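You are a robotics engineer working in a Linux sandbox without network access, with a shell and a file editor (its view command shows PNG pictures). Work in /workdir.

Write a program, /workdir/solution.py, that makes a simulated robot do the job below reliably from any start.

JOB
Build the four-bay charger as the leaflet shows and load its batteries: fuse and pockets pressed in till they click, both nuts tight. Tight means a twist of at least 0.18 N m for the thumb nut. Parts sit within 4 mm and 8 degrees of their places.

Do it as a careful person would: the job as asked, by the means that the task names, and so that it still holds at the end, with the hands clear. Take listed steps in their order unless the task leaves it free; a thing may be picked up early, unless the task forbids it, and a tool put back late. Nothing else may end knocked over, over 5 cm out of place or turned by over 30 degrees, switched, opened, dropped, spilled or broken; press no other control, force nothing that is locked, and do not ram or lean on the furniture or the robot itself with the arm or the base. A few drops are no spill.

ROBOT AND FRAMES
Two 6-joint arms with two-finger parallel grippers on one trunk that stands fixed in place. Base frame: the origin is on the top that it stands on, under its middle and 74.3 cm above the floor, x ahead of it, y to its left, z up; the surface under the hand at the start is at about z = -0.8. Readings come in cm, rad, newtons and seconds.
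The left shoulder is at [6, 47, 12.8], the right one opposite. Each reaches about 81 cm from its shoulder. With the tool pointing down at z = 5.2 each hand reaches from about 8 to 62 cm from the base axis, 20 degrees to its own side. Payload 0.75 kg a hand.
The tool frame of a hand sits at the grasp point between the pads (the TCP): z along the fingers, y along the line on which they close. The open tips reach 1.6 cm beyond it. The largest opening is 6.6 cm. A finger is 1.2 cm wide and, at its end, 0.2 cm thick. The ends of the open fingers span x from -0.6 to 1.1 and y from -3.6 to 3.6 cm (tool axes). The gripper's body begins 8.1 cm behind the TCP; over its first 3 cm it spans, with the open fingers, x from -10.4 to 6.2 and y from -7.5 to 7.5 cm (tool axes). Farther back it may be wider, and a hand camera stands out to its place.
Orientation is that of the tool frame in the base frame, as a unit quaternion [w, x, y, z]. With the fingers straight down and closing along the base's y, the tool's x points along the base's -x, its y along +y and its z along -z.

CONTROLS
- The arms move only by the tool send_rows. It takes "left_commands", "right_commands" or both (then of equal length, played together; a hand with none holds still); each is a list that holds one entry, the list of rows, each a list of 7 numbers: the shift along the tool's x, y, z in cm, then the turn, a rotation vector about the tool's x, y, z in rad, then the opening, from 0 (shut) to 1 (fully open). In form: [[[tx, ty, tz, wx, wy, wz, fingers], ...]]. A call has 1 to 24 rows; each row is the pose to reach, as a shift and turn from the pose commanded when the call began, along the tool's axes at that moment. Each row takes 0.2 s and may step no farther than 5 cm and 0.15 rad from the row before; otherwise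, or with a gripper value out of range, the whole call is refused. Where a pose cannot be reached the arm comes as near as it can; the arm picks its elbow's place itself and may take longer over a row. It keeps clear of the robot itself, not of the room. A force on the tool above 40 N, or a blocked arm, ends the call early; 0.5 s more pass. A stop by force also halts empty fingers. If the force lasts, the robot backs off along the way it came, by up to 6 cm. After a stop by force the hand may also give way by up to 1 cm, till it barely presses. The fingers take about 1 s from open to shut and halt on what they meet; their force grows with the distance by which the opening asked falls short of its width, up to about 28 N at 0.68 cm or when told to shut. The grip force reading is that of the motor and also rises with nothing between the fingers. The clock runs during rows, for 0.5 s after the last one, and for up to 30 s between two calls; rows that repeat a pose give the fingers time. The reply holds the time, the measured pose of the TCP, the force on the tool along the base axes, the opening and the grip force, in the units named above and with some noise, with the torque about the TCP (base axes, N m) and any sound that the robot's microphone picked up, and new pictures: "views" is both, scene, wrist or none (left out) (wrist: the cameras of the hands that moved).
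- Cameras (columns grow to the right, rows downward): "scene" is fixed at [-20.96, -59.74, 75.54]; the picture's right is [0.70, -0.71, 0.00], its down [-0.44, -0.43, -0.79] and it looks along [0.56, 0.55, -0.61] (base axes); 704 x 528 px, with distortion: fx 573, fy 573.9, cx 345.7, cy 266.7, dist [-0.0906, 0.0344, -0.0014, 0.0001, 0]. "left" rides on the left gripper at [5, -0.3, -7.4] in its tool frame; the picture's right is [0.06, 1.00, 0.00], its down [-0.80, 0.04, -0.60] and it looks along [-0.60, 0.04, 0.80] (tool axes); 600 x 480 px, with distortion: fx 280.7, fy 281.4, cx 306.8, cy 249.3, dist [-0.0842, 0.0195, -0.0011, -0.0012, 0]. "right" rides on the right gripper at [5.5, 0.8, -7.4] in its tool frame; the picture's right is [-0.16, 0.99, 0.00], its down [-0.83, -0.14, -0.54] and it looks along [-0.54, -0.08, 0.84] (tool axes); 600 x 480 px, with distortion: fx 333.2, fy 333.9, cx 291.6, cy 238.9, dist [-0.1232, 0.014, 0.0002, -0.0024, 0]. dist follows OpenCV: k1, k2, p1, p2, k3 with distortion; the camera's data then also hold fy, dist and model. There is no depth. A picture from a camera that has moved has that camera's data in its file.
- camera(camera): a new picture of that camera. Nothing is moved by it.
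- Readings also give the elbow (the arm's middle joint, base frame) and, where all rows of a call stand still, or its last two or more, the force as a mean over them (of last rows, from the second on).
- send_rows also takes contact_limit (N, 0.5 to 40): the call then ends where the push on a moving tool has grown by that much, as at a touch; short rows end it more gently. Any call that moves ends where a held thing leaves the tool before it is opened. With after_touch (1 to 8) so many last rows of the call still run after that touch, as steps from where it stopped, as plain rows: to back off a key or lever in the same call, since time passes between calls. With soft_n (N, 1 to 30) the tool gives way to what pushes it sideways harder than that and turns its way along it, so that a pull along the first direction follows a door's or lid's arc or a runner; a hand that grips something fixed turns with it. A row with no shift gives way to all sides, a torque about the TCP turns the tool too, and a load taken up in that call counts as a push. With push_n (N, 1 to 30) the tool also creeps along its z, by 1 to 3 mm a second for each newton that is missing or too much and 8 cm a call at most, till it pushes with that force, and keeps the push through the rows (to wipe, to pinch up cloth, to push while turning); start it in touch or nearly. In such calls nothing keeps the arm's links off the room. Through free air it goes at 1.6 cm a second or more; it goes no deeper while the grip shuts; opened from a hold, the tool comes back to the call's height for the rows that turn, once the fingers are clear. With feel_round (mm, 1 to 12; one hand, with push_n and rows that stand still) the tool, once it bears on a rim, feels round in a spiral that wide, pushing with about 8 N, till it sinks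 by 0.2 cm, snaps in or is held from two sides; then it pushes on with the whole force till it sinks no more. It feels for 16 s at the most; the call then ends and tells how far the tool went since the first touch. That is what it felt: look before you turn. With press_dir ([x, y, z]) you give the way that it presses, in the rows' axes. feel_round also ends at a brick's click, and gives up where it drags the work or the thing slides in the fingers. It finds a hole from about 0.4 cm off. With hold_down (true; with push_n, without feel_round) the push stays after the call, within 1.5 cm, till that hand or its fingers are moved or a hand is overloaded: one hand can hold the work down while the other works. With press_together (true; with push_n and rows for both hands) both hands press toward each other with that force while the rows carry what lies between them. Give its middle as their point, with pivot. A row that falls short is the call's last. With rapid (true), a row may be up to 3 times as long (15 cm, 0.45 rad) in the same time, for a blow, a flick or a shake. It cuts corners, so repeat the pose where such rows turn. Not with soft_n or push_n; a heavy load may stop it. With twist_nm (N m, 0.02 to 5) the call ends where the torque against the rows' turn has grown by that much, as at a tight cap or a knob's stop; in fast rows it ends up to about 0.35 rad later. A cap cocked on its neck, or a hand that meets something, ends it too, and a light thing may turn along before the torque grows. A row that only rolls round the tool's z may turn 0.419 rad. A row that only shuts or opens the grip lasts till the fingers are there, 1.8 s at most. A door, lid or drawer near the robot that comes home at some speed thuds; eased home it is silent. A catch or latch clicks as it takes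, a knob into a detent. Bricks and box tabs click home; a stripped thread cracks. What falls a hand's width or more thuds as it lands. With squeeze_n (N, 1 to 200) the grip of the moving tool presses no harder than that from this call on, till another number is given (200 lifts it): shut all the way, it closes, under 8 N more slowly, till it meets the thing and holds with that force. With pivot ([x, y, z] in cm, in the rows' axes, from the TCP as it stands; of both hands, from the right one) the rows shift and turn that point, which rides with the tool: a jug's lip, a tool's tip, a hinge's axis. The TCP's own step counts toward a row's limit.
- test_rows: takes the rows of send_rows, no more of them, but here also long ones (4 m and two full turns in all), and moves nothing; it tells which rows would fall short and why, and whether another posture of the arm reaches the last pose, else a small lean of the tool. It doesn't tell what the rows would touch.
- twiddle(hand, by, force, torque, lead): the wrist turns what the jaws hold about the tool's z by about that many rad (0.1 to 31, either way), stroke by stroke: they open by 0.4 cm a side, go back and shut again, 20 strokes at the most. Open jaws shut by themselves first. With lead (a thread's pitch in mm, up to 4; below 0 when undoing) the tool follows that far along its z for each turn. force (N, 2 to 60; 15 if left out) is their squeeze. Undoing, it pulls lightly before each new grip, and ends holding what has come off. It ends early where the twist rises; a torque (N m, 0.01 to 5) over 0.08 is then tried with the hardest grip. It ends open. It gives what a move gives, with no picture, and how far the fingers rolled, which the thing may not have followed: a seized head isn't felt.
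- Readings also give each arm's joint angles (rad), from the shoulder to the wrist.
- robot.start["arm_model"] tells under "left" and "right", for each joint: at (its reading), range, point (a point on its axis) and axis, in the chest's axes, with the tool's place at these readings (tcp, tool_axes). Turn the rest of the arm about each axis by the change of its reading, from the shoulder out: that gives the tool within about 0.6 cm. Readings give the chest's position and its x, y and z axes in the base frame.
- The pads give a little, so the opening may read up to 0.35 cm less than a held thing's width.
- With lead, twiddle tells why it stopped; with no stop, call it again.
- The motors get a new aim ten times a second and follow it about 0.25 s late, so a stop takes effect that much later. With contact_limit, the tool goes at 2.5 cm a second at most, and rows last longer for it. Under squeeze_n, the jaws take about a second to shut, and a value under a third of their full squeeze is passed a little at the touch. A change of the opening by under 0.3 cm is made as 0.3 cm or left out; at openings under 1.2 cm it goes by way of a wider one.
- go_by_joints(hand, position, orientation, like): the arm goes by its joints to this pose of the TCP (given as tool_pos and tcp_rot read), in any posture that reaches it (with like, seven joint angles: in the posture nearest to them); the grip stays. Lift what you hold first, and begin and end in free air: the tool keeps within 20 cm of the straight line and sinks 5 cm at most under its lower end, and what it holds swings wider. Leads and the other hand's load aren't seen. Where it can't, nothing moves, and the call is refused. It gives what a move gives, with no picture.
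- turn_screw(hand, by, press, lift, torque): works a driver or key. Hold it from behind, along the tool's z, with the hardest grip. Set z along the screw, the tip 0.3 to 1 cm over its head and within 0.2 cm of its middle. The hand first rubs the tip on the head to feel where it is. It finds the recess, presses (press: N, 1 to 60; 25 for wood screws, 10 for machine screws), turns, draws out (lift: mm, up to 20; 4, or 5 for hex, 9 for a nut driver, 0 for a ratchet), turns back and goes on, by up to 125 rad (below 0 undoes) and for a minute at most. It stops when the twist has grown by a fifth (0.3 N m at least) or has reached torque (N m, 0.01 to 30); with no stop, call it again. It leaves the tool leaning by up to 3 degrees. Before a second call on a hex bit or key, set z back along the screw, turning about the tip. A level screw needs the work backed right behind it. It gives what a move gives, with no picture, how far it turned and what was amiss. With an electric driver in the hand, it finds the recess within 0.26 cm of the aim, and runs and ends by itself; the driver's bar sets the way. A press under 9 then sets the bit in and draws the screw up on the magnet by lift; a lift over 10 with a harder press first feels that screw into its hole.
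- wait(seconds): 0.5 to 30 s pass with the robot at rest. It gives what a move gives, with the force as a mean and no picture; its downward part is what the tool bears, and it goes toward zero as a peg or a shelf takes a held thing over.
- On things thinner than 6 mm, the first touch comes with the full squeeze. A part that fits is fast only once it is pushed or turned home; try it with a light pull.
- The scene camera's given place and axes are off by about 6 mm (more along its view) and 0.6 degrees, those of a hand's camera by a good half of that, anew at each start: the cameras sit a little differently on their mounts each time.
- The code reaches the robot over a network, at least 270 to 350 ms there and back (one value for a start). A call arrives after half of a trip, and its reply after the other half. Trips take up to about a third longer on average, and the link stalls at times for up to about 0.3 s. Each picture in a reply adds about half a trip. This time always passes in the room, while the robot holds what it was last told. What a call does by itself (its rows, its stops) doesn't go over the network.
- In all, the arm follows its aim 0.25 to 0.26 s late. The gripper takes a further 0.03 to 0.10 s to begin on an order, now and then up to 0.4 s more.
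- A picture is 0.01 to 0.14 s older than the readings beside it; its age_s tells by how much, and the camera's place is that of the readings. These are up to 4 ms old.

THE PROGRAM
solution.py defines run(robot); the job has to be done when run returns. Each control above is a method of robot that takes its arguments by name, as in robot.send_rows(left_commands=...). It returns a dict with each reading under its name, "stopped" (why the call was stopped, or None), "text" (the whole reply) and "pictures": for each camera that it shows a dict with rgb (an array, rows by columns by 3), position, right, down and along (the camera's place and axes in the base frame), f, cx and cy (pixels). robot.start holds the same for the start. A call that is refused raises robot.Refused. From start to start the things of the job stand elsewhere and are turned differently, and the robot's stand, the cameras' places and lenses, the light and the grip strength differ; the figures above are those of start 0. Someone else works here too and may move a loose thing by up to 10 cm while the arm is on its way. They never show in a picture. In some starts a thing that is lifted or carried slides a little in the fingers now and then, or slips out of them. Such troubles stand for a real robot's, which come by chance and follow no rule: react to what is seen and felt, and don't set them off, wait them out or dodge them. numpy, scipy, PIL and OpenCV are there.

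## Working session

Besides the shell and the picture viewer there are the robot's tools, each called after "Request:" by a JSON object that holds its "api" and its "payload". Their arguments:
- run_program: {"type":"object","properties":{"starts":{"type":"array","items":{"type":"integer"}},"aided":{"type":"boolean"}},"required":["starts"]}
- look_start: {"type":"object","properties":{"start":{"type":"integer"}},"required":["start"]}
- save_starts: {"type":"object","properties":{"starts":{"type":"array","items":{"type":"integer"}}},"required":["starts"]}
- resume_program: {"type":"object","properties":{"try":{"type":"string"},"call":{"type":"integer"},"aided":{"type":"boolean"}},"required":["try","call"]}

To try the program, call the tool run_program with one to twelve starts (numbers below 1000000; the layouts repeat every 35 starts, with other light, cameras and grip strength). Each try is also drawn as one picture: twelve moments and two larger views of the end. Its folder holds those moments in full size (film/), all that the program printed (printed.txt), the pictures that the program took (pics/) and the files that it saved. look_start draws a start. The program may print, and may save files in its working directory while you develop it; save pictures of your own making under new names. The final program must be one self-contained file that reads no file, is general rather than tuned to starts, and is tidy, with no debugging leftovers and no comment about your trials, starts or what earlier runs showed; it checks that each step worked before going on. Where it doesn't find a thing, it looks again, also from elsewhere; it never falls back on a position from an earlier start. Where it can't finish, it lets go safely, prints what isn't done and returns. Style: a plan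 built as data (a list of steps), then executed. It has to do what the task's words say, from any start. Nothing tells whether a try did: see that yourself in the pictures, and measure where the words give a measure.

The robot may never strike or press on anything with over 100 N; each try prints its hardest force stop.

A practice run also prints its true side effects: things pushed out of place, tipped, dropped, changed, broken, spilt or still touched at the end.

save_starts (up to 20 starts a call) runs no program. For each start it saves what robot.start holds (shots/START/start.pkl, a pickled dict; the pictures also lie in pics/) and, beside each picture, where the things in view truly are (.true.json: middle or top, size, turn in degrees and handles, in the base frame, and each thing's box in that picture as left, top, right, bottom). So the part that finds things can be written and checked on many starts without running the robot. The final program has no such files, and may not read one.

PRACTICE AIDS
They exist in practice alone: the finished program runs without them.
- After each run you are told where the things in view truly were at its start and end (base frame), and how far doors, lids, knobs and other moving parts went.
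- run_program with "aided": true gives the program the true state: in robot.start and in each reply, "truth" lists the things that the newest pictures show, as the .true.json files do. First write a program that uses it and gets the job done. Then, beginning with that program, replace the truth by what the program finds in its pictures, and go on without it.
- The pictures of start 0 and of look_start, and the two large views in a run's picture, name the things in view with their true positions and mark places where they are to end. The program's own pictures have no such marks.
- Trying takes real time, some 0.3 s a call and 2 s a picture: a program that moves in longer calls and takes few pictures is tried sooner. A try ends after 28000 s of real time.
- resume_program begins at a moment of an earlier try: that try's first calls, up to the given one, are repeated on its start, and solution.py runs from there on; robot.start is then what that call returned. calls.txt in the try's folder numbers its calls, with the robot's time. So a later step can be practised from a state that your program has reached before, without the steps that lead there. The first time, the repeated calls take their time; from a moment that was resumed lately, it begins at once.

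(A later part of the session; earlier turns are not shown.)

```bash
cd /workdir && cat src/g_arm.py
```

```text
# --------------------------------------------------------------------------
# Moving an arm
# --------------------------------------------------------------------------

class Trouble(Exception):
    """Something did not go as planned."""


class Refusal(Trouble):
    """The robot did not take a call."""


FAULTS = (Trouble, ArithmeticError, LookupError, ValueError)    # the last three come from searches that find nothing
LEVERS = np.array([50, 50, 35, 22, 22, 12])         # cm that the hand goes for a radian of each joint
HOME = np.array([0.0, -0.5, 1.8, 0.0, 1.5, 0.0])    # the arm drawn in
PINCH = np.array([0.28, 0.0, 1.35])                 # the point between the fingertips, in the tool's frame


def stride(first, second):
    """About how far (cm) the hand goes between two sets of joint angles."""
    return norm((second - first) * LEVERS)


def fingers_at(tool, width):
    return [Body(model, tool @ pose(side * width / 2 * Y)) for side, model in FINGERS.items()]


@dataclass(eq=False)
class View:
    """A hand camera's picture and how its arm stood."""
    picture: Picture
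    arm: "Arm"
    angles: np.ndarray
    width: float
    load: float

    def __post_init__(self):
        self.picture.white = table_colour(self) if self.pose[2, 3] > 20 and not self.load else self.arm.white
        self.arm.white = 0.8 * self.arm.white + 0.2 * self.picture.white
        other = self.arm.rig.other(self.arm)
        self.other_fingers = fingers_at(other.tool.pose, other.width)

    def window(self):
        return Window(self.arm, self.fingers)

    @property
    def pose(self):
        joints = self.arm.joints
        return joints.chain.tool(joints.true_for(self.angles, self.load)) @ self.arm.camera.local.value

    @property
    def fingers(self):
        return self.arm.fingers_seen(self.width)


class Arm:
    GIVE = np.array([0.0, 2.8, 2.6, 9.0, 6.0, 0.0]) * 1e-3    # rad by which a motor yields to 1 N m
    LEAD = np.array([2.4, 3.0, 7.3, 2.5, 3.3, 3.0]) * 1e-3    # rad by which an aim must lead to beat friction
    DRAG = np.array([0.0, 1.6, 0.0, 0.0, 0.0, 0.0]) * 1e-3    # and how much more for each N m borne
    SHAKE = np.array([8, 0, 20, 12, 12, 12]) * 1e-3           # rad of a shake that frees all joints but the shoulder
    WOBBLE = spread(0.04, 0.08)                               # what the model of the arm leaves unexplained
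    BERTH = 2.0                                               # cm kept from everything on the way

    def __init__(self, rig, side):
        start, belief = rig.robot.start, rig.belief
        self.rig, self.side = rig, side
        self.chain = Chain(start["arm_model"][side], np.array(start["chest position"]))
        self.joints = Joints(belief, self.chain)
        self.tool = Frame(belief, self.joints, np.eye(4), self.WOBBLE)
        self.held = None
        self.read(start)
        self.lens = Picture(start["pictures"][side])
        self.white = self.lens.white
        self.mount = inverse(self.chain.tool(self.joints.read)) @ self.lens.read_pose
        self.camera = Frame(belief, self.tool, self.mount, spread((0.35, 0.35, 0.7), 0.4))
        self.opening = self.width
        self.guess_aim()

    # ---- readings

    def stand(self, angles, load):
        moved = stride(angles, self.joints.read)
        if moved > 0.05:
            kept = 0.8 * math.exp(-moved / 15)
            self.tool.local.value = nudge(kept * between(np.eye(4), self.tool.local.value))
            self.rig.belief.forget(self.tool.local, (1 - kept ** 2) * self.WOBBLE, kept)
        self.joints.set(angles, load)

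    def refined(self, angles, point, place):
        """The joint angles nearest to the given ones at which a point of the tool is at the place read."""
        return angles + np.linalg.pinv(self.shifts(angles, point)) @ (place - carry(self.chain.tool(angles), point))

    def read(self, reply):
        angles = np.array(reply[f"{self.side}_joint angles"])[Chain.MOVING] * self.chain.signs
        load = self.held.kind.mass if self.held else 0.0
        self.stand(self.refined(angles, 0 * X, reply[f"{self.side}_tool_pos"]), load)
        self.width = reply[f"{self.side}_grip_width"]
        self.twist = -np.array(reply[f"{self.side}_wrist_torque"]) @ self.tool.pose[:3, 2]

    def guess_aim(self):
        """After a call that stopped or steered by itself, the motors' aim is only known roughly."""
        self.lead, self.trim, self.aim_age = np.zeros(6), np.zeros(6), math.inf
        self.aim = self.aim_for(self.joints.true)

    @property
    def aim_known(self):
        """Rows count from the last aim, so small errors add up from call to call."""
        return self.aim_age < 12

    def aim_for(self, true):
        """The joint angles to ask for, so that the arm comes to rest at `true`."""
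        return self.joints.reading_for(true) - self.GIVE * self.chain.torques(true, self.joints.load) + self.trim

    @property
    def friction(self):
        return self.LEAD + self.DRAG * np.abs(self.joints.torques)

    def angles_for(self, tool):
        return self.chain.solve(tool @ inverse(self.tool.local.value))

    # ---- shape

    def fingers_seen(self, width):
        """The fingers, in the camera's frame."""
        return fingers_at(inverse(self.camera.local.value), width)

    def palm_balls(self):
        return np.vstack([PALM_BALLS, [*carry(self.mount, -Z), 1.9]])

    def hand_balls(self, width):
        finger = FINGER_BALLS + (0, width / 2, 0, 0)
        return np.vstack([finger, finger * (1, -1, 1, 1), self.palm_balls()])

    def limb_balls(self, angles):
        """Balls along the upper arm (4), the forearm (7) and the wrist (2)."""
        elbow, wrist, _, _, tool = self.chain.links(angles)
        shoulder = np.broadcast_to(self.chain.shoulder, elbow.shape)
        middles = np.concatenate([np.linspace(shoulder, elbow, 7, axis=-2)[..., 3:, :],
                                  np.linspace(elbow, wrist, 9, axis=-2)[..., 1:, :],
                                  (wrist + 4.5 * tool[..., :3, 2])[..., None, :]], -2)
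        radii = np.array([5.0] * 4 + [3.0] * 3 + [3.8] * 6)[:, None]
        return np.concatenate([middles, np.broadcast_to(radii, (*middles.shape[:-1], 1))], -1)

    def load_balls(self):
        """Points on what the hand holds, in the tool's frame."""
        if not self.held:
            return np.zeros((0, 4))
        return dots(carry(self.held.frame.local.value, self.held.kind.shell * self.rig.belief.size))

    def balls(self, angles):
        return np.vstack([placed_balls(self.chain.tool(angles), self.hand_balls(self.width)), self.limb_balls(angles)])

    def gaps(self, angles, clutter, width=None, loaded=True):
        """For each set of joint angles, the arm's distance from the clutter and from itself."""
        hand = self.hand_balls(max(self.width, self.opening) if width is None else width)
        moved = placed_balls(self.chain.tool(angles), np.vstack([hand, self.load_balls()]) if loaded else hand)
        limbs = self.limb_balls(angles)
        own = ball_gaps(moved[..., 2 * len(FINGER_BALLS):len(hand), :], limbs[..., :10, :])
        return np.minimum(clutter.gaps(np.concatenate([moved, limbs], -2)).min(-1), own)

    # ---- motion

    def play(self, aims, **options):
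        """Sends joint angles as rows; returns the last reply."""
        for first in range(0, len(aims), 24):
            some, origin = aims[first:first + 24], self.chain.tool(self.aim)
            fingers = float(np.clip(self.opening / FULL_OPENING, 0, 1))
            rows = [[*between(origin, tool).tolist(), fingers] for tool in self.chain.tool(np.array(some))]
            reply = self.rig.call("send_rows", **{f"{self.side}_commands": [rows]}, **options)
            self.aim_age += 1
            for aim in some:
                self.aim, self.lead = aim, np.clip(self.lead + aim - self.aim, -self.friction, self.friction)
            if "out of reach" in reply["text"]:
                self.guess_aim()
                raise Trouble(f"the {self.side} arm does not get there")
            if reply["stopped"] or "push_n" in options:
                self.guess_aim()
                break
        return reply

    def may_reach(self, tool):
        """Asks the robot, which keeps its hands off its own body, whether it would take a pose."""
        origin, goal = self.chain.tool(self.aim), self.chain.tool(self.aim_for(self.angles_for(tool)))
        rows = [[*between(origin, shifted(goal, height * Z)).tolist(), 0.8] for height in (12, -0.4)]
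        text = self.rig.call("test_rows", **{f"{self.side}_commands": [rows]})["text"]
        return "the other arm" in text or not re.search(r"no clear posture|\(row 2: the arm would meet", text)

    def rows_along(self, corners, pace):
        """Joint angles, one set for a row, from the present aim through the corners."""
        aims = [self.aim]
        for corner in corners:
            tools = self.chain.tool(np.linspace(aims[-1], corner, 9))
            steps = 8 * np.array([between(first, second) for first, second in zip(tools, tools[1:])])
            count = int(max(norm(steps[:, :3]).max() / pace, norm(steps[:, 3:]).max() / 0.135)) + 1
            aims += list(np.linspace(aims[-1], corner, count + 1)[1:]) + [corner]
        return aims[1:-1]

    def renew_aim(self):
        """Tells the arm a whole pose again, so that its aim is known."""
        self.guess_aim()
        tool = self.chain.tool(self.aim)
        like = np.insert(self.aim * self.chain.signs, 2, 0.0)
        try:
            reply = self.rig.call("go_by_joints", hand=self.side, position=tool[:3, 3].tolist(), like=like.tolist(),
                                  orientation=np.roll(Rotation.from_matrix(tool[:3, :3]).as_quat(), 1).tolist())
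            self.aim_age = math.inf if reply["stopped"] else 0
        except Refusal:
            pass

    def route(self, goal, clutter):
        """Corners of a clear way to the goal, from a roadmap whose edges are checked when needed."""
        ends, random = np.array([self.joints.true, goal]), self.rig.random
        allowed = self.gaps(ends, clutter) - 0.15

        def clear(angles):
            needed = np.minimum(self.BERTH, (allowed + 0.08 * stride(angles[:, None], ends)).min(1))
            return self.gaps(angles, clutter) >= needed

        def passable(first, second):
            line = np.linspace(first, second, int(stride(first, second) / 1.5) + 3)
            return clear(line[1::4]).all() and clear(line).all()

        if passable(*ends):
            return [goal]
        for count, scatter in ((40, 1.0), (100, 6.0), (200, 14.0)):
            shares = np.clip(random.uniform(-0.4, 1.4, (count, 1)), 0, 1)
            tools = self.chain.tool(ends[0] + shares * (ends[1] - ends[0]))
            lifts = random.uniform(0.05, 1, (count, 1))
            tools[:, :3, 3] += lifts * (22 * Z + scatter * random.normal(size=(count, 3)))
            nodes = self.chain.solve(tools)
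            nodes[::3, 3:] = (ends[0] + shares * (ends[1] - ends[0]))[::3, 3:]
            nodes[1::3, 3:5] += random.random((len(nodes[1::3]), 1)) * ((0, 1.3) - nodes[1::3, 3:5])
            nodes[::4, 1:3] += random.random((len(nodes[::4]), 1)) * (HOME[1:3] - nodes[::4, 1:3])
            nodes = np.clip(nodes, self.chain.low + 0.05, self.chain.high - 0.05)
            nodes = np.vstack([ends, nodes[clear(nodes)]])
            lengths, checked = stride(nodes[:, None], nodes) + 3, set()
            for _ in range(150):
                before = dijkstra(lengths, indices=1, return_predecessors=True)[1]
                if before[0] < 0:
                    break
                way = [0]
                while way[-1] != 1:
                    way.append(before[way[-1]])
                for edge in zip(way, way[1:]):
                    if edge not in checked and not passable(*nodes[list(edge)]):
                        lengths[edge] = lengths[edge[::-1]] = 0
                        lengths[[node for node in edge if node > 1]] *= 1.15
                        break
                    checked.add(edge)
                else:
                    return list(nodes[way[1:]])
        raise Trouble(f"the {self.side} arm finds no clear way")

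    def travel(self, goal, clutter):
        """Goes round the clutter to the given joint angles."""
        self.trim = np.zeros(6)
        for corner in self.route(goal, clutter):
            if not self.aim_known and self.gaps(self.joints.true, clutter) > 1.5:
                self.renew_aim()
            rows = self.rows_along([self.aim_for(corner)], 2.5 if self.held else 3.5)
            eased = rows[:-1] + [0.3 * ([self.aim] + rows)[-2] + 0.7 * rows[-1], rows[-1]]
            reply = self.play(eased)
            if reply["stopped"] or stride(self.joints.true, corner) > 5:
                self.guess_aim()
                raise Trouble(f"the {self.side} arm was held up on its way ({reply['stopped']})")

    def glide(self, tool, pace=1.0, **options):
        """Moves the tool straight to a pose, leading each joint by what its friction takes."""
        here = self.tool.pose
        step = between(here, tool)
        count = int(max(norm(step[:3]) / pace, norm(step[3:]) / 0.08)) + 1
        course = self.angles_for(np.array([here @ nudge(step * k / count) for k in range(count + 1)]))
        course = np.clip(np.unwrap(course, axis=0), self.chain.low - 0.02, self.chain.high + 0.02)
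        lead, aims = self.lead, []
        for before, angles in zip(course, course[1:]):
            lead = np.where(np.abs(angles - course[0]) > 1e-3, np.sign(angles - before) * self.friction, lead)
            aims.append(self.aim_for(angles) + lead)
        return self.play(self.rows_along(aims[:1], 4.0) + aims[1:], **options)

    def rise(self, clutter):
        """Goes up, or back along the fingers, as far as that is clear and within reach."""
        here = self.tool.pose
        ways = [unit(Z - lean * here[:3, 2]) * far for far in (6, 3) for lean in ((0, 1) if self.held else (9, 1, 0))]
        for way in ways if here[2, 3] < 20 else ():
            course = self.angles_for(np.array([shifted(here, way * share) for share in np.linspace(0, 1, 7)]))
            gaps = self.gaps(course, clutter, loaded=False)
            if self.chain.room(course).min() > 0 and gaps.min() > min(gaps[0] - 0.1, 0.5):
                self.glide(shifted(here, way), 0.7)
                return

    def shifts(self, angles, point):
        """How a point of the tool moves in the base frame with each joint: 3 x 6."""
        return self.chain.tool(angles)[:3, :3] @ (adjoint(pose(-point)) @ self.chain.jacobian(angles))[:3]

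    def poised(self, tool, point, height):
        """The joint angles from which the shoulder alone lowers the point by `height` and the tool into its pose."""
        angles = self.angles_for(tool)
        angles[1] += height / self.shifts(angles, point)[2, 1]
        return angles

    def astray(self, goal, point):
        """By how much (cm) the point would pass beside its goal if the shoulder alone went on."""
        shifts, miss = self.shifts(goal, point), goal - self.joints.true
        way = shifts @ miss
        twist = (self.chain.axes(goal)[1].T @ miss)[2]
        return math.hypot(norm(way - shifts[:, 1] * way[2] / shifts[2, 1]), 2 * twist)

    def settle(self, goal, point, tolerance):
        """Lets the joints swing out about the goal, where friction would hold them short of it."""
        for count in range(10):
            if self.astray(goal, point) < tolerance * (1 + 0.1 * count):
                break
            aim = self.aim_for(goal)
            self.play([aim - share * self.SHAKE for share in (1, -0.8, 0.64, -0.5, 0.4, -0.3, 0.2, -0.1, 0)])
            self.trim += (goal - self.joints.true) * (self.SHAKE > 0) / (1.5 + 0.5 * count)

    def dip(self, point, depth, stir=0.0):
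        """Lowers the point by the shoulder alone, which keeps it in line; the wrist may stir it round meanwhile."""
        shifts = self.shifts(self.joints.true, point)
        shares = np.linspace(0, 1, 24 if stir else int(depth / 0.25) + 2)[:, None]
        aims = self.aim + (self.friction[1] - self.lead[1] - shares * depth / shifts[2, 1]) * np.eye(6)[1]
        if stir:
            swings = (stir / norm(shifts[:, 3:5].T) + self.LEAD[3:5]) * 2 * np.sqrt(shares * (1 - shares))
            aims[:, 3:5] += swings * np.cos(8 * math.pi * shares + (0, QUARTER))
        self.play(list(aims))

    def touch_down(self):
        """Goes down in small steps till something bears the tool."""
        heights = [math.inf, math.inf, self.tool.pose[2, 3]]
        while heights[-1] < heights[-3] - 0.4:
            self.dip(PINCH, 0.4)
            heights.append(self.tool.pose[2, 3])

    def roll(self, turn, **options):
        """Turns the last joint alone."""
        shares = np.linspace(0, 1, int(abs(turn) / 0.25) + 2)[1:, None]
        return self.play(list(self.aim + shares * turn * np.eye(6)[5]), **options)

    def free_rolls(self, angles, clutter):
        """The ends of the widest range, up to half a turn, through which the last joint can turn there."""
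        rolled = np.tile(angles, (31, 1))
        rolled[:, 5] = np.linspace(self.chain.low[5] + 0.15, self.chain.high[5] - 0.15, len(rolled))
        gaps = clutter.gaps(placed_balls(self.chain.tool(rolled), self.palm_balls())).min(1)
        runs, _ = ndimage.label(gaps > gaps.max() - 1.5)
        first, last = rolled[runs == np.bincount(runs)[1:].argmax() + 1, 5][[0, -1]]
        spare = max(last - first - 3.0, 0) / 2
        return first + spare, last - spare

    def bear(self, force, aims, **options):
        """Creeps straight down till the tool presses with that force, then relaxes."""
        self.play(list(aims), push_n=force, press_dir=(-self.tool.pose[2, :3]).tolist(), **options)
        self.renew_aim()

    def feel_round(self, force):
        self.bear(force, [self.aim] * 6, feel_round=3)

    def push(self, force, way=0 * X):
        """Presses, and may go a way meanwhile.  The rows make up for the joints' give, which would shove sideways."""
        rises = self.shifts(self.joints.true, PINCH)[2]
        give = -self.GIVE * rises * force / 100
        braced = shifted(self.chain.tool(self.aim + give), -rises @ give * Z)
        onward = self.chain.solve(np.array([shifted(braced, part) for part in np.linspace(0, way, 2 + int(3 * norm(way)))]))
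        self.bear(force, [*np.linspace(self.aim, onward[0], 5)[1:], *onward])

    def relax(self):
        """Aims at where the arm is, so that it presses on nothing."""
        self.play([self.aim_for(self.joints.true)])
        self.lead = np.zeros(6)

    def set_opening(self, opening):
        """Moves the fingers.  Their jolt frees the joints, which would creep on if they were still led."""
        if stride(0, self.lead) > 0.3:
            self.play([self.aim - self.lead])
        self.opening = opening
        self.play([self.aim] * 2)

    def look(self):
        picture = Picture(self.rig.call("camera", camera=self.side)["pictures"][self.side])
        self.stand(self.refined(self.joints.read, self.mount[:3, 3], picture.read_pose[:3, 3]), self.joints.load)
        return View(picture, self, self.joints.read, self.width, self.joints.load)


class Rig:
    """The robot's two arms and the filter that they share."""

    def __init__(self, robot):
        self.robot, self.belief, self.random = robot, Belief(), np.random.default_rng(0)
        self.arms, self.clicks = [Arm(self, side) for side in ("left", "right")], 0

    def call(self, control, **arguments):
        try:
            reply = getattr(self.robot, control)(**arguments)
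        except self.robot.Refused as refusal:
            raise Refusal(f"{control} was refused ({refusal})") from refusal
        self.clicks += bool(re.search(r"heard:.*(click|snap)", reply.get("text", "")))
        widths = [arm.width for arm in self.arms]
        for arm in self.arms:
            if f"{arm.side}_joint angles" in reply:
                arm.read(reply)
        if any(arm.held and arm.width < before - 0.3 for arm, before in zip(self.arms, widths)):
            for arm in self.arms:
                arm.guess_aim()
            raise Trouble("it slipped in the fingers")
        return reply

    @property
    def free_arms(self):
        return [arm for arm in self.arms if not arm.held]

    def other(self, arm):
        return self.arms[arm is self.arms[0]]
```

```bash
cd /workdir && cat src/k_grips.py src/l_survey.py
```

```text
# --------------------------------------------------------------------------
# Choosing grips, and places to set a thing down for a new grip
# --------------------------------------------------------------------------

BACK_OFF = 5.0         # cm along the fingers from where a thing is looked at to its grip
STEEPEST = 72 * DEG    # how far the fingers may lean from the vertical

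# Where the fingertips may pinch: point, closing axis, width, and how unwelcome that grip is.
PINCH_SITES = {
    CARD: [((0, 0, 2.8), X, 0.8, 0), ((0, 0, 3.3), X, 0.8, 0.4), ((0, 0, 0.6), X, 0.7, 2)]
    + [((x, 0, 0.6), Y, 4.6, 3) for x in (-0.25, 0, 0.25)] + [((0, y, 2.4), X, 0.16, 2) for y in (-1.8, 1.8)]
    + [((x, 0, z), Y, 4.6, 6) for x in (-0.3, 0.3) for z in (2.0, 3.2)] + [((0, y, 2.0), Z, 4.0, 6) for y in (-1, 0, 1)],
    SUPPLY: [((x, 0, 2.1), Y, 4.0, abs(x) / 2) for x in (-2.8, -1.5, 0, 1.5, 2.8)]
    + [((x, 0, 1.7), Z, 3.4, 1) for x in (-2.5, 0, 2.5)],
    FAN: [((0, 0, 2.8), Y, 4.0, 0), ((0, 0, 3.1), X, 1.2, 0.5), ((0, 0, 2.0), X, 1.2, 2)]
    + [((x, 0, 2.0), axis, 4.0, 1.5) for x in (-0.2, 0.2) for axis in (Y, Z)],
    CAPACITOR: [((0, 0, 2.5), X, 2.0, 0), ((0, 0, 1.7), X, 2.0, 1.5), ((0, 0, 1.75), Z, 3.5, 3)],
    FUSE: [((0, y, 2.4), X, 0.84, 1.6 * y ** 2) for y in (-1.0, -0.6, 0, 0.6, 1.0)]
    + [((x, y, 1.69), Z, 3.38, 4 * abs(x)) for x in (-0.3, 0, 0.3) for y in (-0.5, 0.5)]
    + [((x, 0, 2.4), Y, 2.9, 0) for x in (-0.3, 0.3)],
    COVER: [((0, 0, 6.2), Y, 1.23, 0)],
    NUT: [((0, 0, 0.8), X, 2.33, 0), ((0, 0, 1.15), X, 2.33, 1.5), ((0, 0, 0.8), Z, 1.6, 3)],
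    POCKET: [((x, 0, 2.2), Y, 2.27, abs(x) / 2) for x in (-2.4, -1.6, -0.8, 0, 0.8, 1.6, 2.4)]
    + [((x, 0, 1.715), Z, 3.43, abs(x) / 8) for x in (-2.0, -1.0, 0, 1.0, 2.0)],
    PACK: [((0, 0, 5.7), Y, 1.46, 0)] + [((0, 0, z), X, 5.9, 4) for z in (2.5, 3.7, 5.0)]
    + [((x, 0, z), Y, 1.46, 3) for x in (-1.6, 1.6) for z in (1.5, 3.7, 5.7)],
}


@dataclass
class Move:
    """One carry: the arm, the tool's pose in the thing's frame, the width held, and where the thing goes."""
    arm: Arm
    grip: np.ndarray
    width: float
    target: np.ndarray
    cost: float
    final: bool
    skew: float    # rad by which the pads stand askew to the faces that they shut on


class Grips:
    """All the grips on a kind of thing."""

    def __init__(self, kind, size, arm):
        own, found = Clutter([boxes_at(np.eye(4), kind.middles * size, kind.halves * size)]), []
        for point, axis, width, cost in PINCH_SITES[kind]:
            start = X if abs(axis[2]) > 0.9 else -Z
            for closing, pitch in itertools.product((axis, -axis), np.arange(0, 360, 7.5) * DEG):
                along = rot(axis * pitch) @ start
                grip = pose(np.array(point) * size, np.stack([np.cross(closing, along), closing, along], 1))
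                found.append((grip @ pose(-PINCH * (kind is not NUT, 1, 1)), width * size, cost))
        found = [(twin @ grip, width, cost) for grip, width, cost in found
                 if own.gaps(placed_balls(grip, arm.hand_balls(width + 0.8))).min() > 0.1
                 for twin in kind.twins[:6 if kind.round else 1]]
        self.poses, self.widths, self.costs = (np.array(column) for column in zip(*found))
        self.skews = np.zeros(len(found))

    def add(self, poses, widths, skew=0.0):
        """Grips that serve for the first carry alone."""
        self.poses, self.widths = np.concatenate([self.poses, poses]), np.append(self.widths, widths)
        self.costs, self.skews = np.append(self.costs, [np.inf] * len(poses)), np.append(self.skews, [skew] * len(poses))


def stances(kind):
    """The poses, for size 1, in which a thing stands on a floor, each with the slope at which it would tip."""
    found = []
    for turn in FACES_DOWN[:1] if kind is COVER else FACES_DOWN:
        corners = (kind.model.corners - kind.model.middle) @ rot(turn).T
        height = -corners[:, 2].min()
        sole = corners[corners[:, 2] < 0.05 - height, :2]
        found.append((pose(height * Z, rot(turn)) @ pose(-kind.model.middle),
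                      max(min(sole.max(0).min(), -sole.min(0).max()) / height, 0.17 * kind.round)))
    return found


class Planner:
    """Finds the next carry that brings a thing toward its seat."""

    HOPELESS = 20

    def __init__(self, world, thing, shunned=(), askew=False):
        self.world, self.thing, self.arms = world, thing, world.rig.arms
        self.grips = Grips(thing.kind, world.belief.size, self.arms[0])
        self.clutter = world.clutter(but=thing)
        self.beside = Clutter([self.clutter.boxes], terrain=self.clutter.terrain)
        holders = np.array([arm.held is thing for arm in self.arms])
        if holders.any():
            self.grips.add([inverse(thing.frame.local.value)], self.arms[holders.argmax()].width)
            self.taking = np.where(holders[:, None] & np.isinf(self.grips.costs), 0.0, np.inf)
        else:
            sunk = max(world.floor - thing.body.points(thing.kind.model.corners)[:, 2].min(), 0)
            unwelcome = np.append(self.grips.costs, self.add_skewed() if askew else [])
            self.taking = self.costs(shifted(thing.pose, sunk * Z)[None], 3.0)[:, 0] + unwelcome
        for move in shunned:
            self.taking[self.arms.index(move.arm)] += 1.5 * (np.abs(self.grips.poses - move.grip).max((1, 2)) < 0.3)

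    def add_skewed(self):
        """Adds grips from above that lean sideways, for a thing that no square grip gets at; returns their costs."""
        grips, costs = self.grips, []
        steep = np.flatnonzero((self.thing.pose @ grips.poses)[:, 2, 2] < -0.8)
        for skew in np.array([-17, -10, 10, 17]) * DEG:
            lean = pose(PINCH - 0.1 * Z, rot(skew * X)) @ pose(-PINCH)
            grips.add(grips.poses[steep] @ lean, grips.widths[steep] + 0.4 * abs(skew), skew)
            costs += list(grips.costs[steep] + 10 * abs(skew))
        return costs

    def costs(self, places, lift, wanted=None, steepest=STEEPEST):
        """How awkward each grip is for each arm (arm x place x grip); infinite where it cannot be done."""
        tilts = np.arccos(np.clip(-places[:, 2, :3] @ self.grips.poses[:, :3, 2].T, -1, 1))
        costs, daring = np.full((2, *tilts.shape), np.inf), 0.25 * self.world.terrain.doubt
        for number, arm in enumerate(self.arms):
            place, grip = np.nonzero((tilts < steepest) & (True if wanted is None else np.isfinite(wanted[number])))
            at = places[place] @ self.grips.poses[grip]
            angles = arm.chain.solve(np.array([at, at @ pose(-BACK_OFF * Z), shifted(at, lift * Z)]))
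            room = arm.chain.room(angles - arm.joints.offset.value).min(0)
            swing = np.abs(angles - angles[0]).max((0, 2))
            for width in np.unique(self.grips.widths):
                some = np.flatnonzero((room > 0.08) & (swing < 0.6) & (np.abs(angles[0, :, 3]) < 2.0)
                                      & (self.grips.widths[grip] == width))
                hand = arm.hand_balls(min(width + 0.9, FULL_OPENING))
                balls = np.concatenate([placed_balls(at[some], hand), arm.limb_balls(angles[0, some])], 1)
                spare = ((self.clutter.gaps(balls) + 0.05 + daring) / (0.12 + 0.25 * balls[..., 3])).min(1)
                some, spare = some[spare > 1], spare[spare > 1]
                clear = (arm.gaps(angles[1:, some], self.clutter, width + 0.9, loaded=False) > 0.3 - daring).all(0)
                some, spare = some[clear], spare[clear]
                balls = placed_balls(at[some], hand)
                cramping, crowding = self.cramping(balls), 0.3 / np.clip(self.beside.gaps(balls).min(1), 0.25, 1.2)
                costs[number, place[some], grip[some]] = (
                    (tilts[place[some], grip[some]] / (45 * DEG)) ** 2 + 1.5 / np.minimum(spare, 2.4)
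                    + 0.1 / np.minimum(room[some], 0.4) + swing[some] + 0.2 * angles[0, some, 3] ** 2
                    + (norm(at[some, :3, 3] - arm.chain.shoulder) / 70) ** 4 + crowding - 0.25
                    + (cramping if wanted is None else np.where(cramping > 0, np.inf, 0)))
        return costs

    def move(self, totals, places, final=False):
        """The cheapest carry with a grip that the robot will take."""
        while True:
            arm, place, grip = np.unravel_index(np.argmin(totals), totals.shape)
            move = Move(self.arms[arm], self.grips.poses[grip], self.grips.widths[grip], places[place],
                        totals[arm, place, grip], final, self.grips.skews[grip])
            tool = self.thing.pose @ move.grip
            cramped = self.cramping(placed_balls(tool, move.arm.hand_balls(FULL_OPENING))) > 0
            if np.isinf(move.cost) or move.arm.held or not cramped or move.arm.may_reach(tool):
                return move
            totals[arm, :, grip] = self.taking[arm, grip] = np.inf

    def cramping(self, balls):
        """By how much the balls are nearer than 4 cm to the robot's feet."""
        return Clutter.FAR - Clutter([self.world.feet]).gaps(balls + (0, 0, 0, 4 - Clutter.FAR)).min(-1)

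    def stopovers(self, count):
        """Random poses in which the thing stands on a free part of the bench, and how unwelcome they are."""
        kind, size, random = self.thing.kind, self.world.belief.size, self.world.rig.random
        steady = [(pose(where[:3, 3] * size, where[:3, :3]), slope) for where, slope in stances(kind) if slope > 0.16]
        chosen = random.integers(len(steady), size=8 * count)
        floors = np.tile(pose(self.world.floor * Z), (len(chosen), 1, 1))
        floors[:, :2, 3] = random.uniform((8, -36), (52, 50), (len(chosen), 2))
        floors[:, :3, :3] = spins(2, random.uniform(0, 2 * math.pi, len(chosen)))
        places, slopes = floors @ np.array([steady[k][0] for k in chosen]), np.array([steady[k][1] for k in chosen])
        free = self.beside.gaps(placed_balls(places, dots(kind.shell * size))).min(1) > 2.5
        costs = 0.3 / slopes + norm((places - self.thing.pose)[:, :3, 3]) / 80
        return places[free][:count], costs[free][:count]

    def roundabout(self, onward):
        """The costs of going on with each grip, if the thing may be set down and taken anew twice more."""
        places, wobbles = self.stopovers(240)
        costs = self.costs(places, 3.0, np.tile(self.grips.costs, (2, 1)))
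        for _ in range(2):
            standing = 2 + wobbles + (costs + onward[:, None]).min((0, 2))
            onward = np.minimum(onward, (costs + standing[:, None]).min(1) + self.grips.costs)
        return onward

    def detour(self, onward):
        """The best carry to a stopover; where no grip leads on, it had best stand upright in the middle."""
        places, wobbles = self.stopovers(900)
        setting = self.taking[:, None] + self.costs(places, 3.0, self.taking) + wobbles[:, None]
        remaining = 3 * self.HOPELESS + norm(places[:, :2, 3] - (25, 0)) / 5 + 4 * (1 - places[:, 2, 2])
        useful = np.isfinite(setting).any((0, 2))
        leading_on = (onward[:, None] + self.costs(places[useful], 3.0, onward)).min((0, 2))
        remaining[useful] = np.minimum(remaining[useful], leading_on)
        return self.move(setting + remaining[:, None], places)

    def poses_at(self, points, slant):
        """Random poses of the tool, with the fingertips at the points and the fingers leaning by up to `slant`."""
        bearings, rolls, tilts = self.world.rig.random.uniform(0, (2 * math.pi, 2 * math.pi, slant), points.shape).T
        tools = np.tile(np.eye(4), (len(points), 1, 1))
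        tools[:, :3, :3], tools[:, :3, 3] = spins(2, bearings) @ spins(1, math.pi - tilts) @ spins(2, rolls), points
        return tools @ pose(-PINCH)

    def ease(self, arm, tools, ways):
        """How freely the arm gets through the ways from each of the poses; below 0 where it does not."""
        angles = arm.chain.solve(np.array([shifted(tools, way) for way in ways]))
        room = np.minimum(arm.chain.room(angles - arm.joints.offset.value) - 0.08, 2.0 - np.abs(angles[..., 3])).min(0)
        swing = np.abs(angles - angles[0]).max((0, 2))
        gaps = arm.gaps(angles, self.clutter, arm.width * bool(arm.held), loaded=False).min(0)
        return np.min([room, 0.8 - swing, gaps - 0.2, np.full(len(tools), 0.3)], 0)

    def lay_by(self, arm):
        """The pose from which the held thing can be lowered onto the bench with most room about it."""
        radius = self.thing.body.radius
        places = self.world.rig.random.uniform((10, -36, self.world.floor), (50, 50, self.world.floor), (1500, 3))
        tools = self.poses_at(places + min(1.6 * radius + 1.5, 8.5) * Z, 0)
        room = self.beside.gaps(dots(places) + (0, 0, 0, radius + 5)) - norm(places - self.thing.body.middle) / 15
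        return tools[np.argmax(room + 100 * np.minimum(self.ease(arm, tools, (0 * Z, -2 * Z)), 0.1))]

    def drag(self):
        """An arm, the pose of its shut fingers over the thing, and the way along which they drag it into the open."""
        body, ways = self.thing.body, 4 * spins(2, np.arange(0, 360, 15) * DEG) @ X
        shell = body.points(self.thing.kind.shell)
        gaps = self.beside.gaps(dots(shell + np.linspace(0 * ways, ways, 9)[:, :, None]))
        clear = gaps.min((0, 2)) > min(gaps[0].min(), 0.2) - 0.3
        way = ways[np.argmax(gaps[-1].mean(1) + 9 * clear + 0.05 * ways @ unit(28 * X - body.middle))]
        tools = self.poses_at(np.tile((*body.middle[:2], shell[:, 2].max() + 0.7), (600, 1)), 45 * DEG)
        eases = np.array([self.ease(arm, tools, (BACK_OFF * Z, 0 * Z, way / 2, way)) for arm in self.arms])
        arm, best = np.unravel_index(np.argmax(eases * tools[:, 2, 2] ** 2), eases.shape)
        if not clear.any() or eases[arm, best] < 0:
            raise Trouble("it cannot be dragged into the open")
        return self.arms[arm], tools[best], way

    def plan(self, seats, lift, steepest):
        """The first carry of the best way to one of the seats; failing that, a carry to a more open place."""
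        seating = np.where(self.grips.skews, np.inf, 1.5 * self.costs(seats, lift, steepest=steepest))
        best = self.move(self.taking[:, None] + seating, seats, final=True)
        onward = seating.min(1) + self.grips.costs
        for enough in (9, 14, 16, self.HOPELESS, 2 * self.HOPELESS, 3 * self.HOPELESS):
            if best.cost > enough and np.isfinite(seating).any() and np.isfinite(self.taking).any():
                onward = self.roundabout(onward) if enough > self.HOPELESS else onward
                best = min(best, self.detour(onward), key=lambda move: move.cost)
        return best


# --------------------------------------------------------------------------
# Looking round the bench
# --------------------------------------------------------------------------

class Lookout:
    """Moves the hand cameras about to find things."""

    def __init__(self, world):
        self.world, self.rig = world, world.rig

    def park(self, arm):
        home = HOME - 0.1 * np.sign(arm.chain.shoulder[1]) * np.eye(6)[0]
        try:
            if stride(arm.joints.true, home) > 6:
                arm.travel(home, self.world.clutter(arm, arm.held))
        except Trouble as trouble:
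            print(f"One arm is not drawn in: {trouble}.")

    def withdraw(self, arm, thing):
        """Takes a hand up from a thing, after the other arm has made room."""
        self.park(self.rig.other(arm))
        try:
            arm.rise(self.world.clutter(arm, thing))
        except Trouble as trouble:
            print(f"One hand is not lifted clear: {trouble}.")

    def go(self, arm, angles):
        self.park(self.rig.other(arm))
        arm.travel(angles, self.world.clutter(arm, arm.held))

    def tour(self, arm, points, distances, count):
        """Views of the points from several sides."""
        self.park(self.rig.other(arm))
        window = Window(arm, arm.fingers_seen(FULL_OPENING))
        return self.visit(arm, covering_views(arm, window, points, distances, self.world.clutter(arm), count))

    def visit(self, arm, stops):
        arm.opening, views = FULL_OPENING, []
        for angles in stops:
            try:
                arm.travel(angles, self.world.clutter(arm))
                views.append(arm.look())
            except Trouble as trouble:
                print(f"One view is left out: {trouble}.")
        return views

    def look_across(self, arm, thing, count, reserved=()):
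        """Low views of a thing's broad side, from outside the balls that are reserved for the other arm."""
        window, model = Window(arm, arm.fingers_seen(FULL_OPENING)), thing.kind.model
        points = thing.body.points(self.rig.random.choice(thing.kind.shell, 16))
        across = thing.pose[:3, np.argmin((model.high - model.low)[:2])] * (not thing.kind.round)
        return self.visit(arm, side_views(arm, window, points, across, self.world.clutter(arm, None, reserved),
                                          self.world.clutter(arm, thing, margin=0), count))

    def sweep(self, count):
        """Views of the whole bench."""
        views = []
        for arm in self.rig.free_arms:
            ys = range(-6, 70, 4) if arm.side == "left" else range(-54, 8, 4)
            points = [(x, y, 2.0) for x in range(0, 68, 4) for y in ys if x > 15 or not 37 < abs(y) < 58]
            views += self.tour(arm, np.array(points), (25, 40), count)
        return views

    def nearest_arm(self, spot):
        return min(self.rig.free_arms, key=lambda arm: norm(arm.chain.shoulder - spot) + 0.3 * norm(arm.tool.pose[:3, 3] - spot))

    def look_about(self, spot):
        """Views of the bench round a spot, and the corners of that area."""
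        corners = np.clip(spot[:2] + [[-16], [16]], *BENCH)
        points = [(x, y, 2.0) for x, y in itertools.product(*np.linspace(corners[0] + 4, corners[1] - 4, 7).T)]
        return self.tour(self.nearest_arm(spot), np.array(points), (22, 32), 7), corners

    def study(self, thing, guesses):
        """Looks at a thing from several sides; returns whether it is found near one of the guesses."""
        arm, points, views = self.nearest_arm(thing.body.middle), thing.body.points(thing.kind.shell), []
        if len(self.rig.free_arms) == 2:
            views = self.tour(arm, points, np.array([13, 20]) + thing.body.radius, 2)
        return self.world.study(thing, views + self.look_across(arm, thing, 5 - len(views)), guesses)

    def find_work(self):
        world = self.world
        views, corners = self.look_about(world.chassis.body.middle)
        world.chassis.frame.loosen(SHOVED)
        if len(world.calibrate(views, 0.52)) < 2:
            world.follow_work(views, corners)
            world.calibrate(views, 0.45)

    def find(self, kind, hint, least, seats):
        """Looks for a missing thing: about the hint, then all over the bench, then about the likeliest spots."""
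        world, missing, spots = self.world, self.world.missing(kind), [None] if hint is None else [hint, None]
        finds, seen = [], []
        while spots and not (finds and world.credit(max(finds, key=lambda find: find.score)) > least):
            spot = spots.pop(0)
            views, corners = (self.sweep(12), BENCH) if spot is None else self.look_about(spot)
            more = world.usual_finds(kind, views, corners, seats)
            more += world.fallen(missing[0], views, world.perches(kind, corners))
            finds, seen = finds + list(filter(world.credit, more)), seen + views
            if spot is None:
                places = np.array([find.pose[:3, 3] for find in more])
                spots += list(distinct(places, np.array([world.credit(find) for find in more]), np.eye(3) / 10, 2))
        world.accept(finds, least)
        for thing in set(missing) - set(world.missing(kind)):
            world.read_marks(thing, seen)

    def survey(self):
        """Calibrates the arms on the chassis, finds the parts and maps what else stands about."""
        world, belief = self.world, self.rig.belief
        views = self.sweep(15)
        world.spot_chassis(views)
        for arm in self.rig.arms[::-1]:
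            views += self.tour(arm, world.chassis.body.points(CHASSIS.middles), (22, 40), 5)
        unknown = belief.covariance.copy()
        world.calibrate(views, 0.58)
        belief.covariance = 0.3 * unknown
        world.calibrate(views, 0.58)
        world.place_studs()
        for kinds in ([COVER, CARD_RACK, PACK_RACK], [PACK, CARD], [HOLDER, SUPPLY, FAN, CAPACITOR, FUSE, POCKET, NUT]):
            world.accept([find for kind in kinds for find in world.usual_finds(kind, views, BENCH)])
        for pack in world.present(PACK):
            world.read_marks(pack, views)
        world.map_terrain(views)
```

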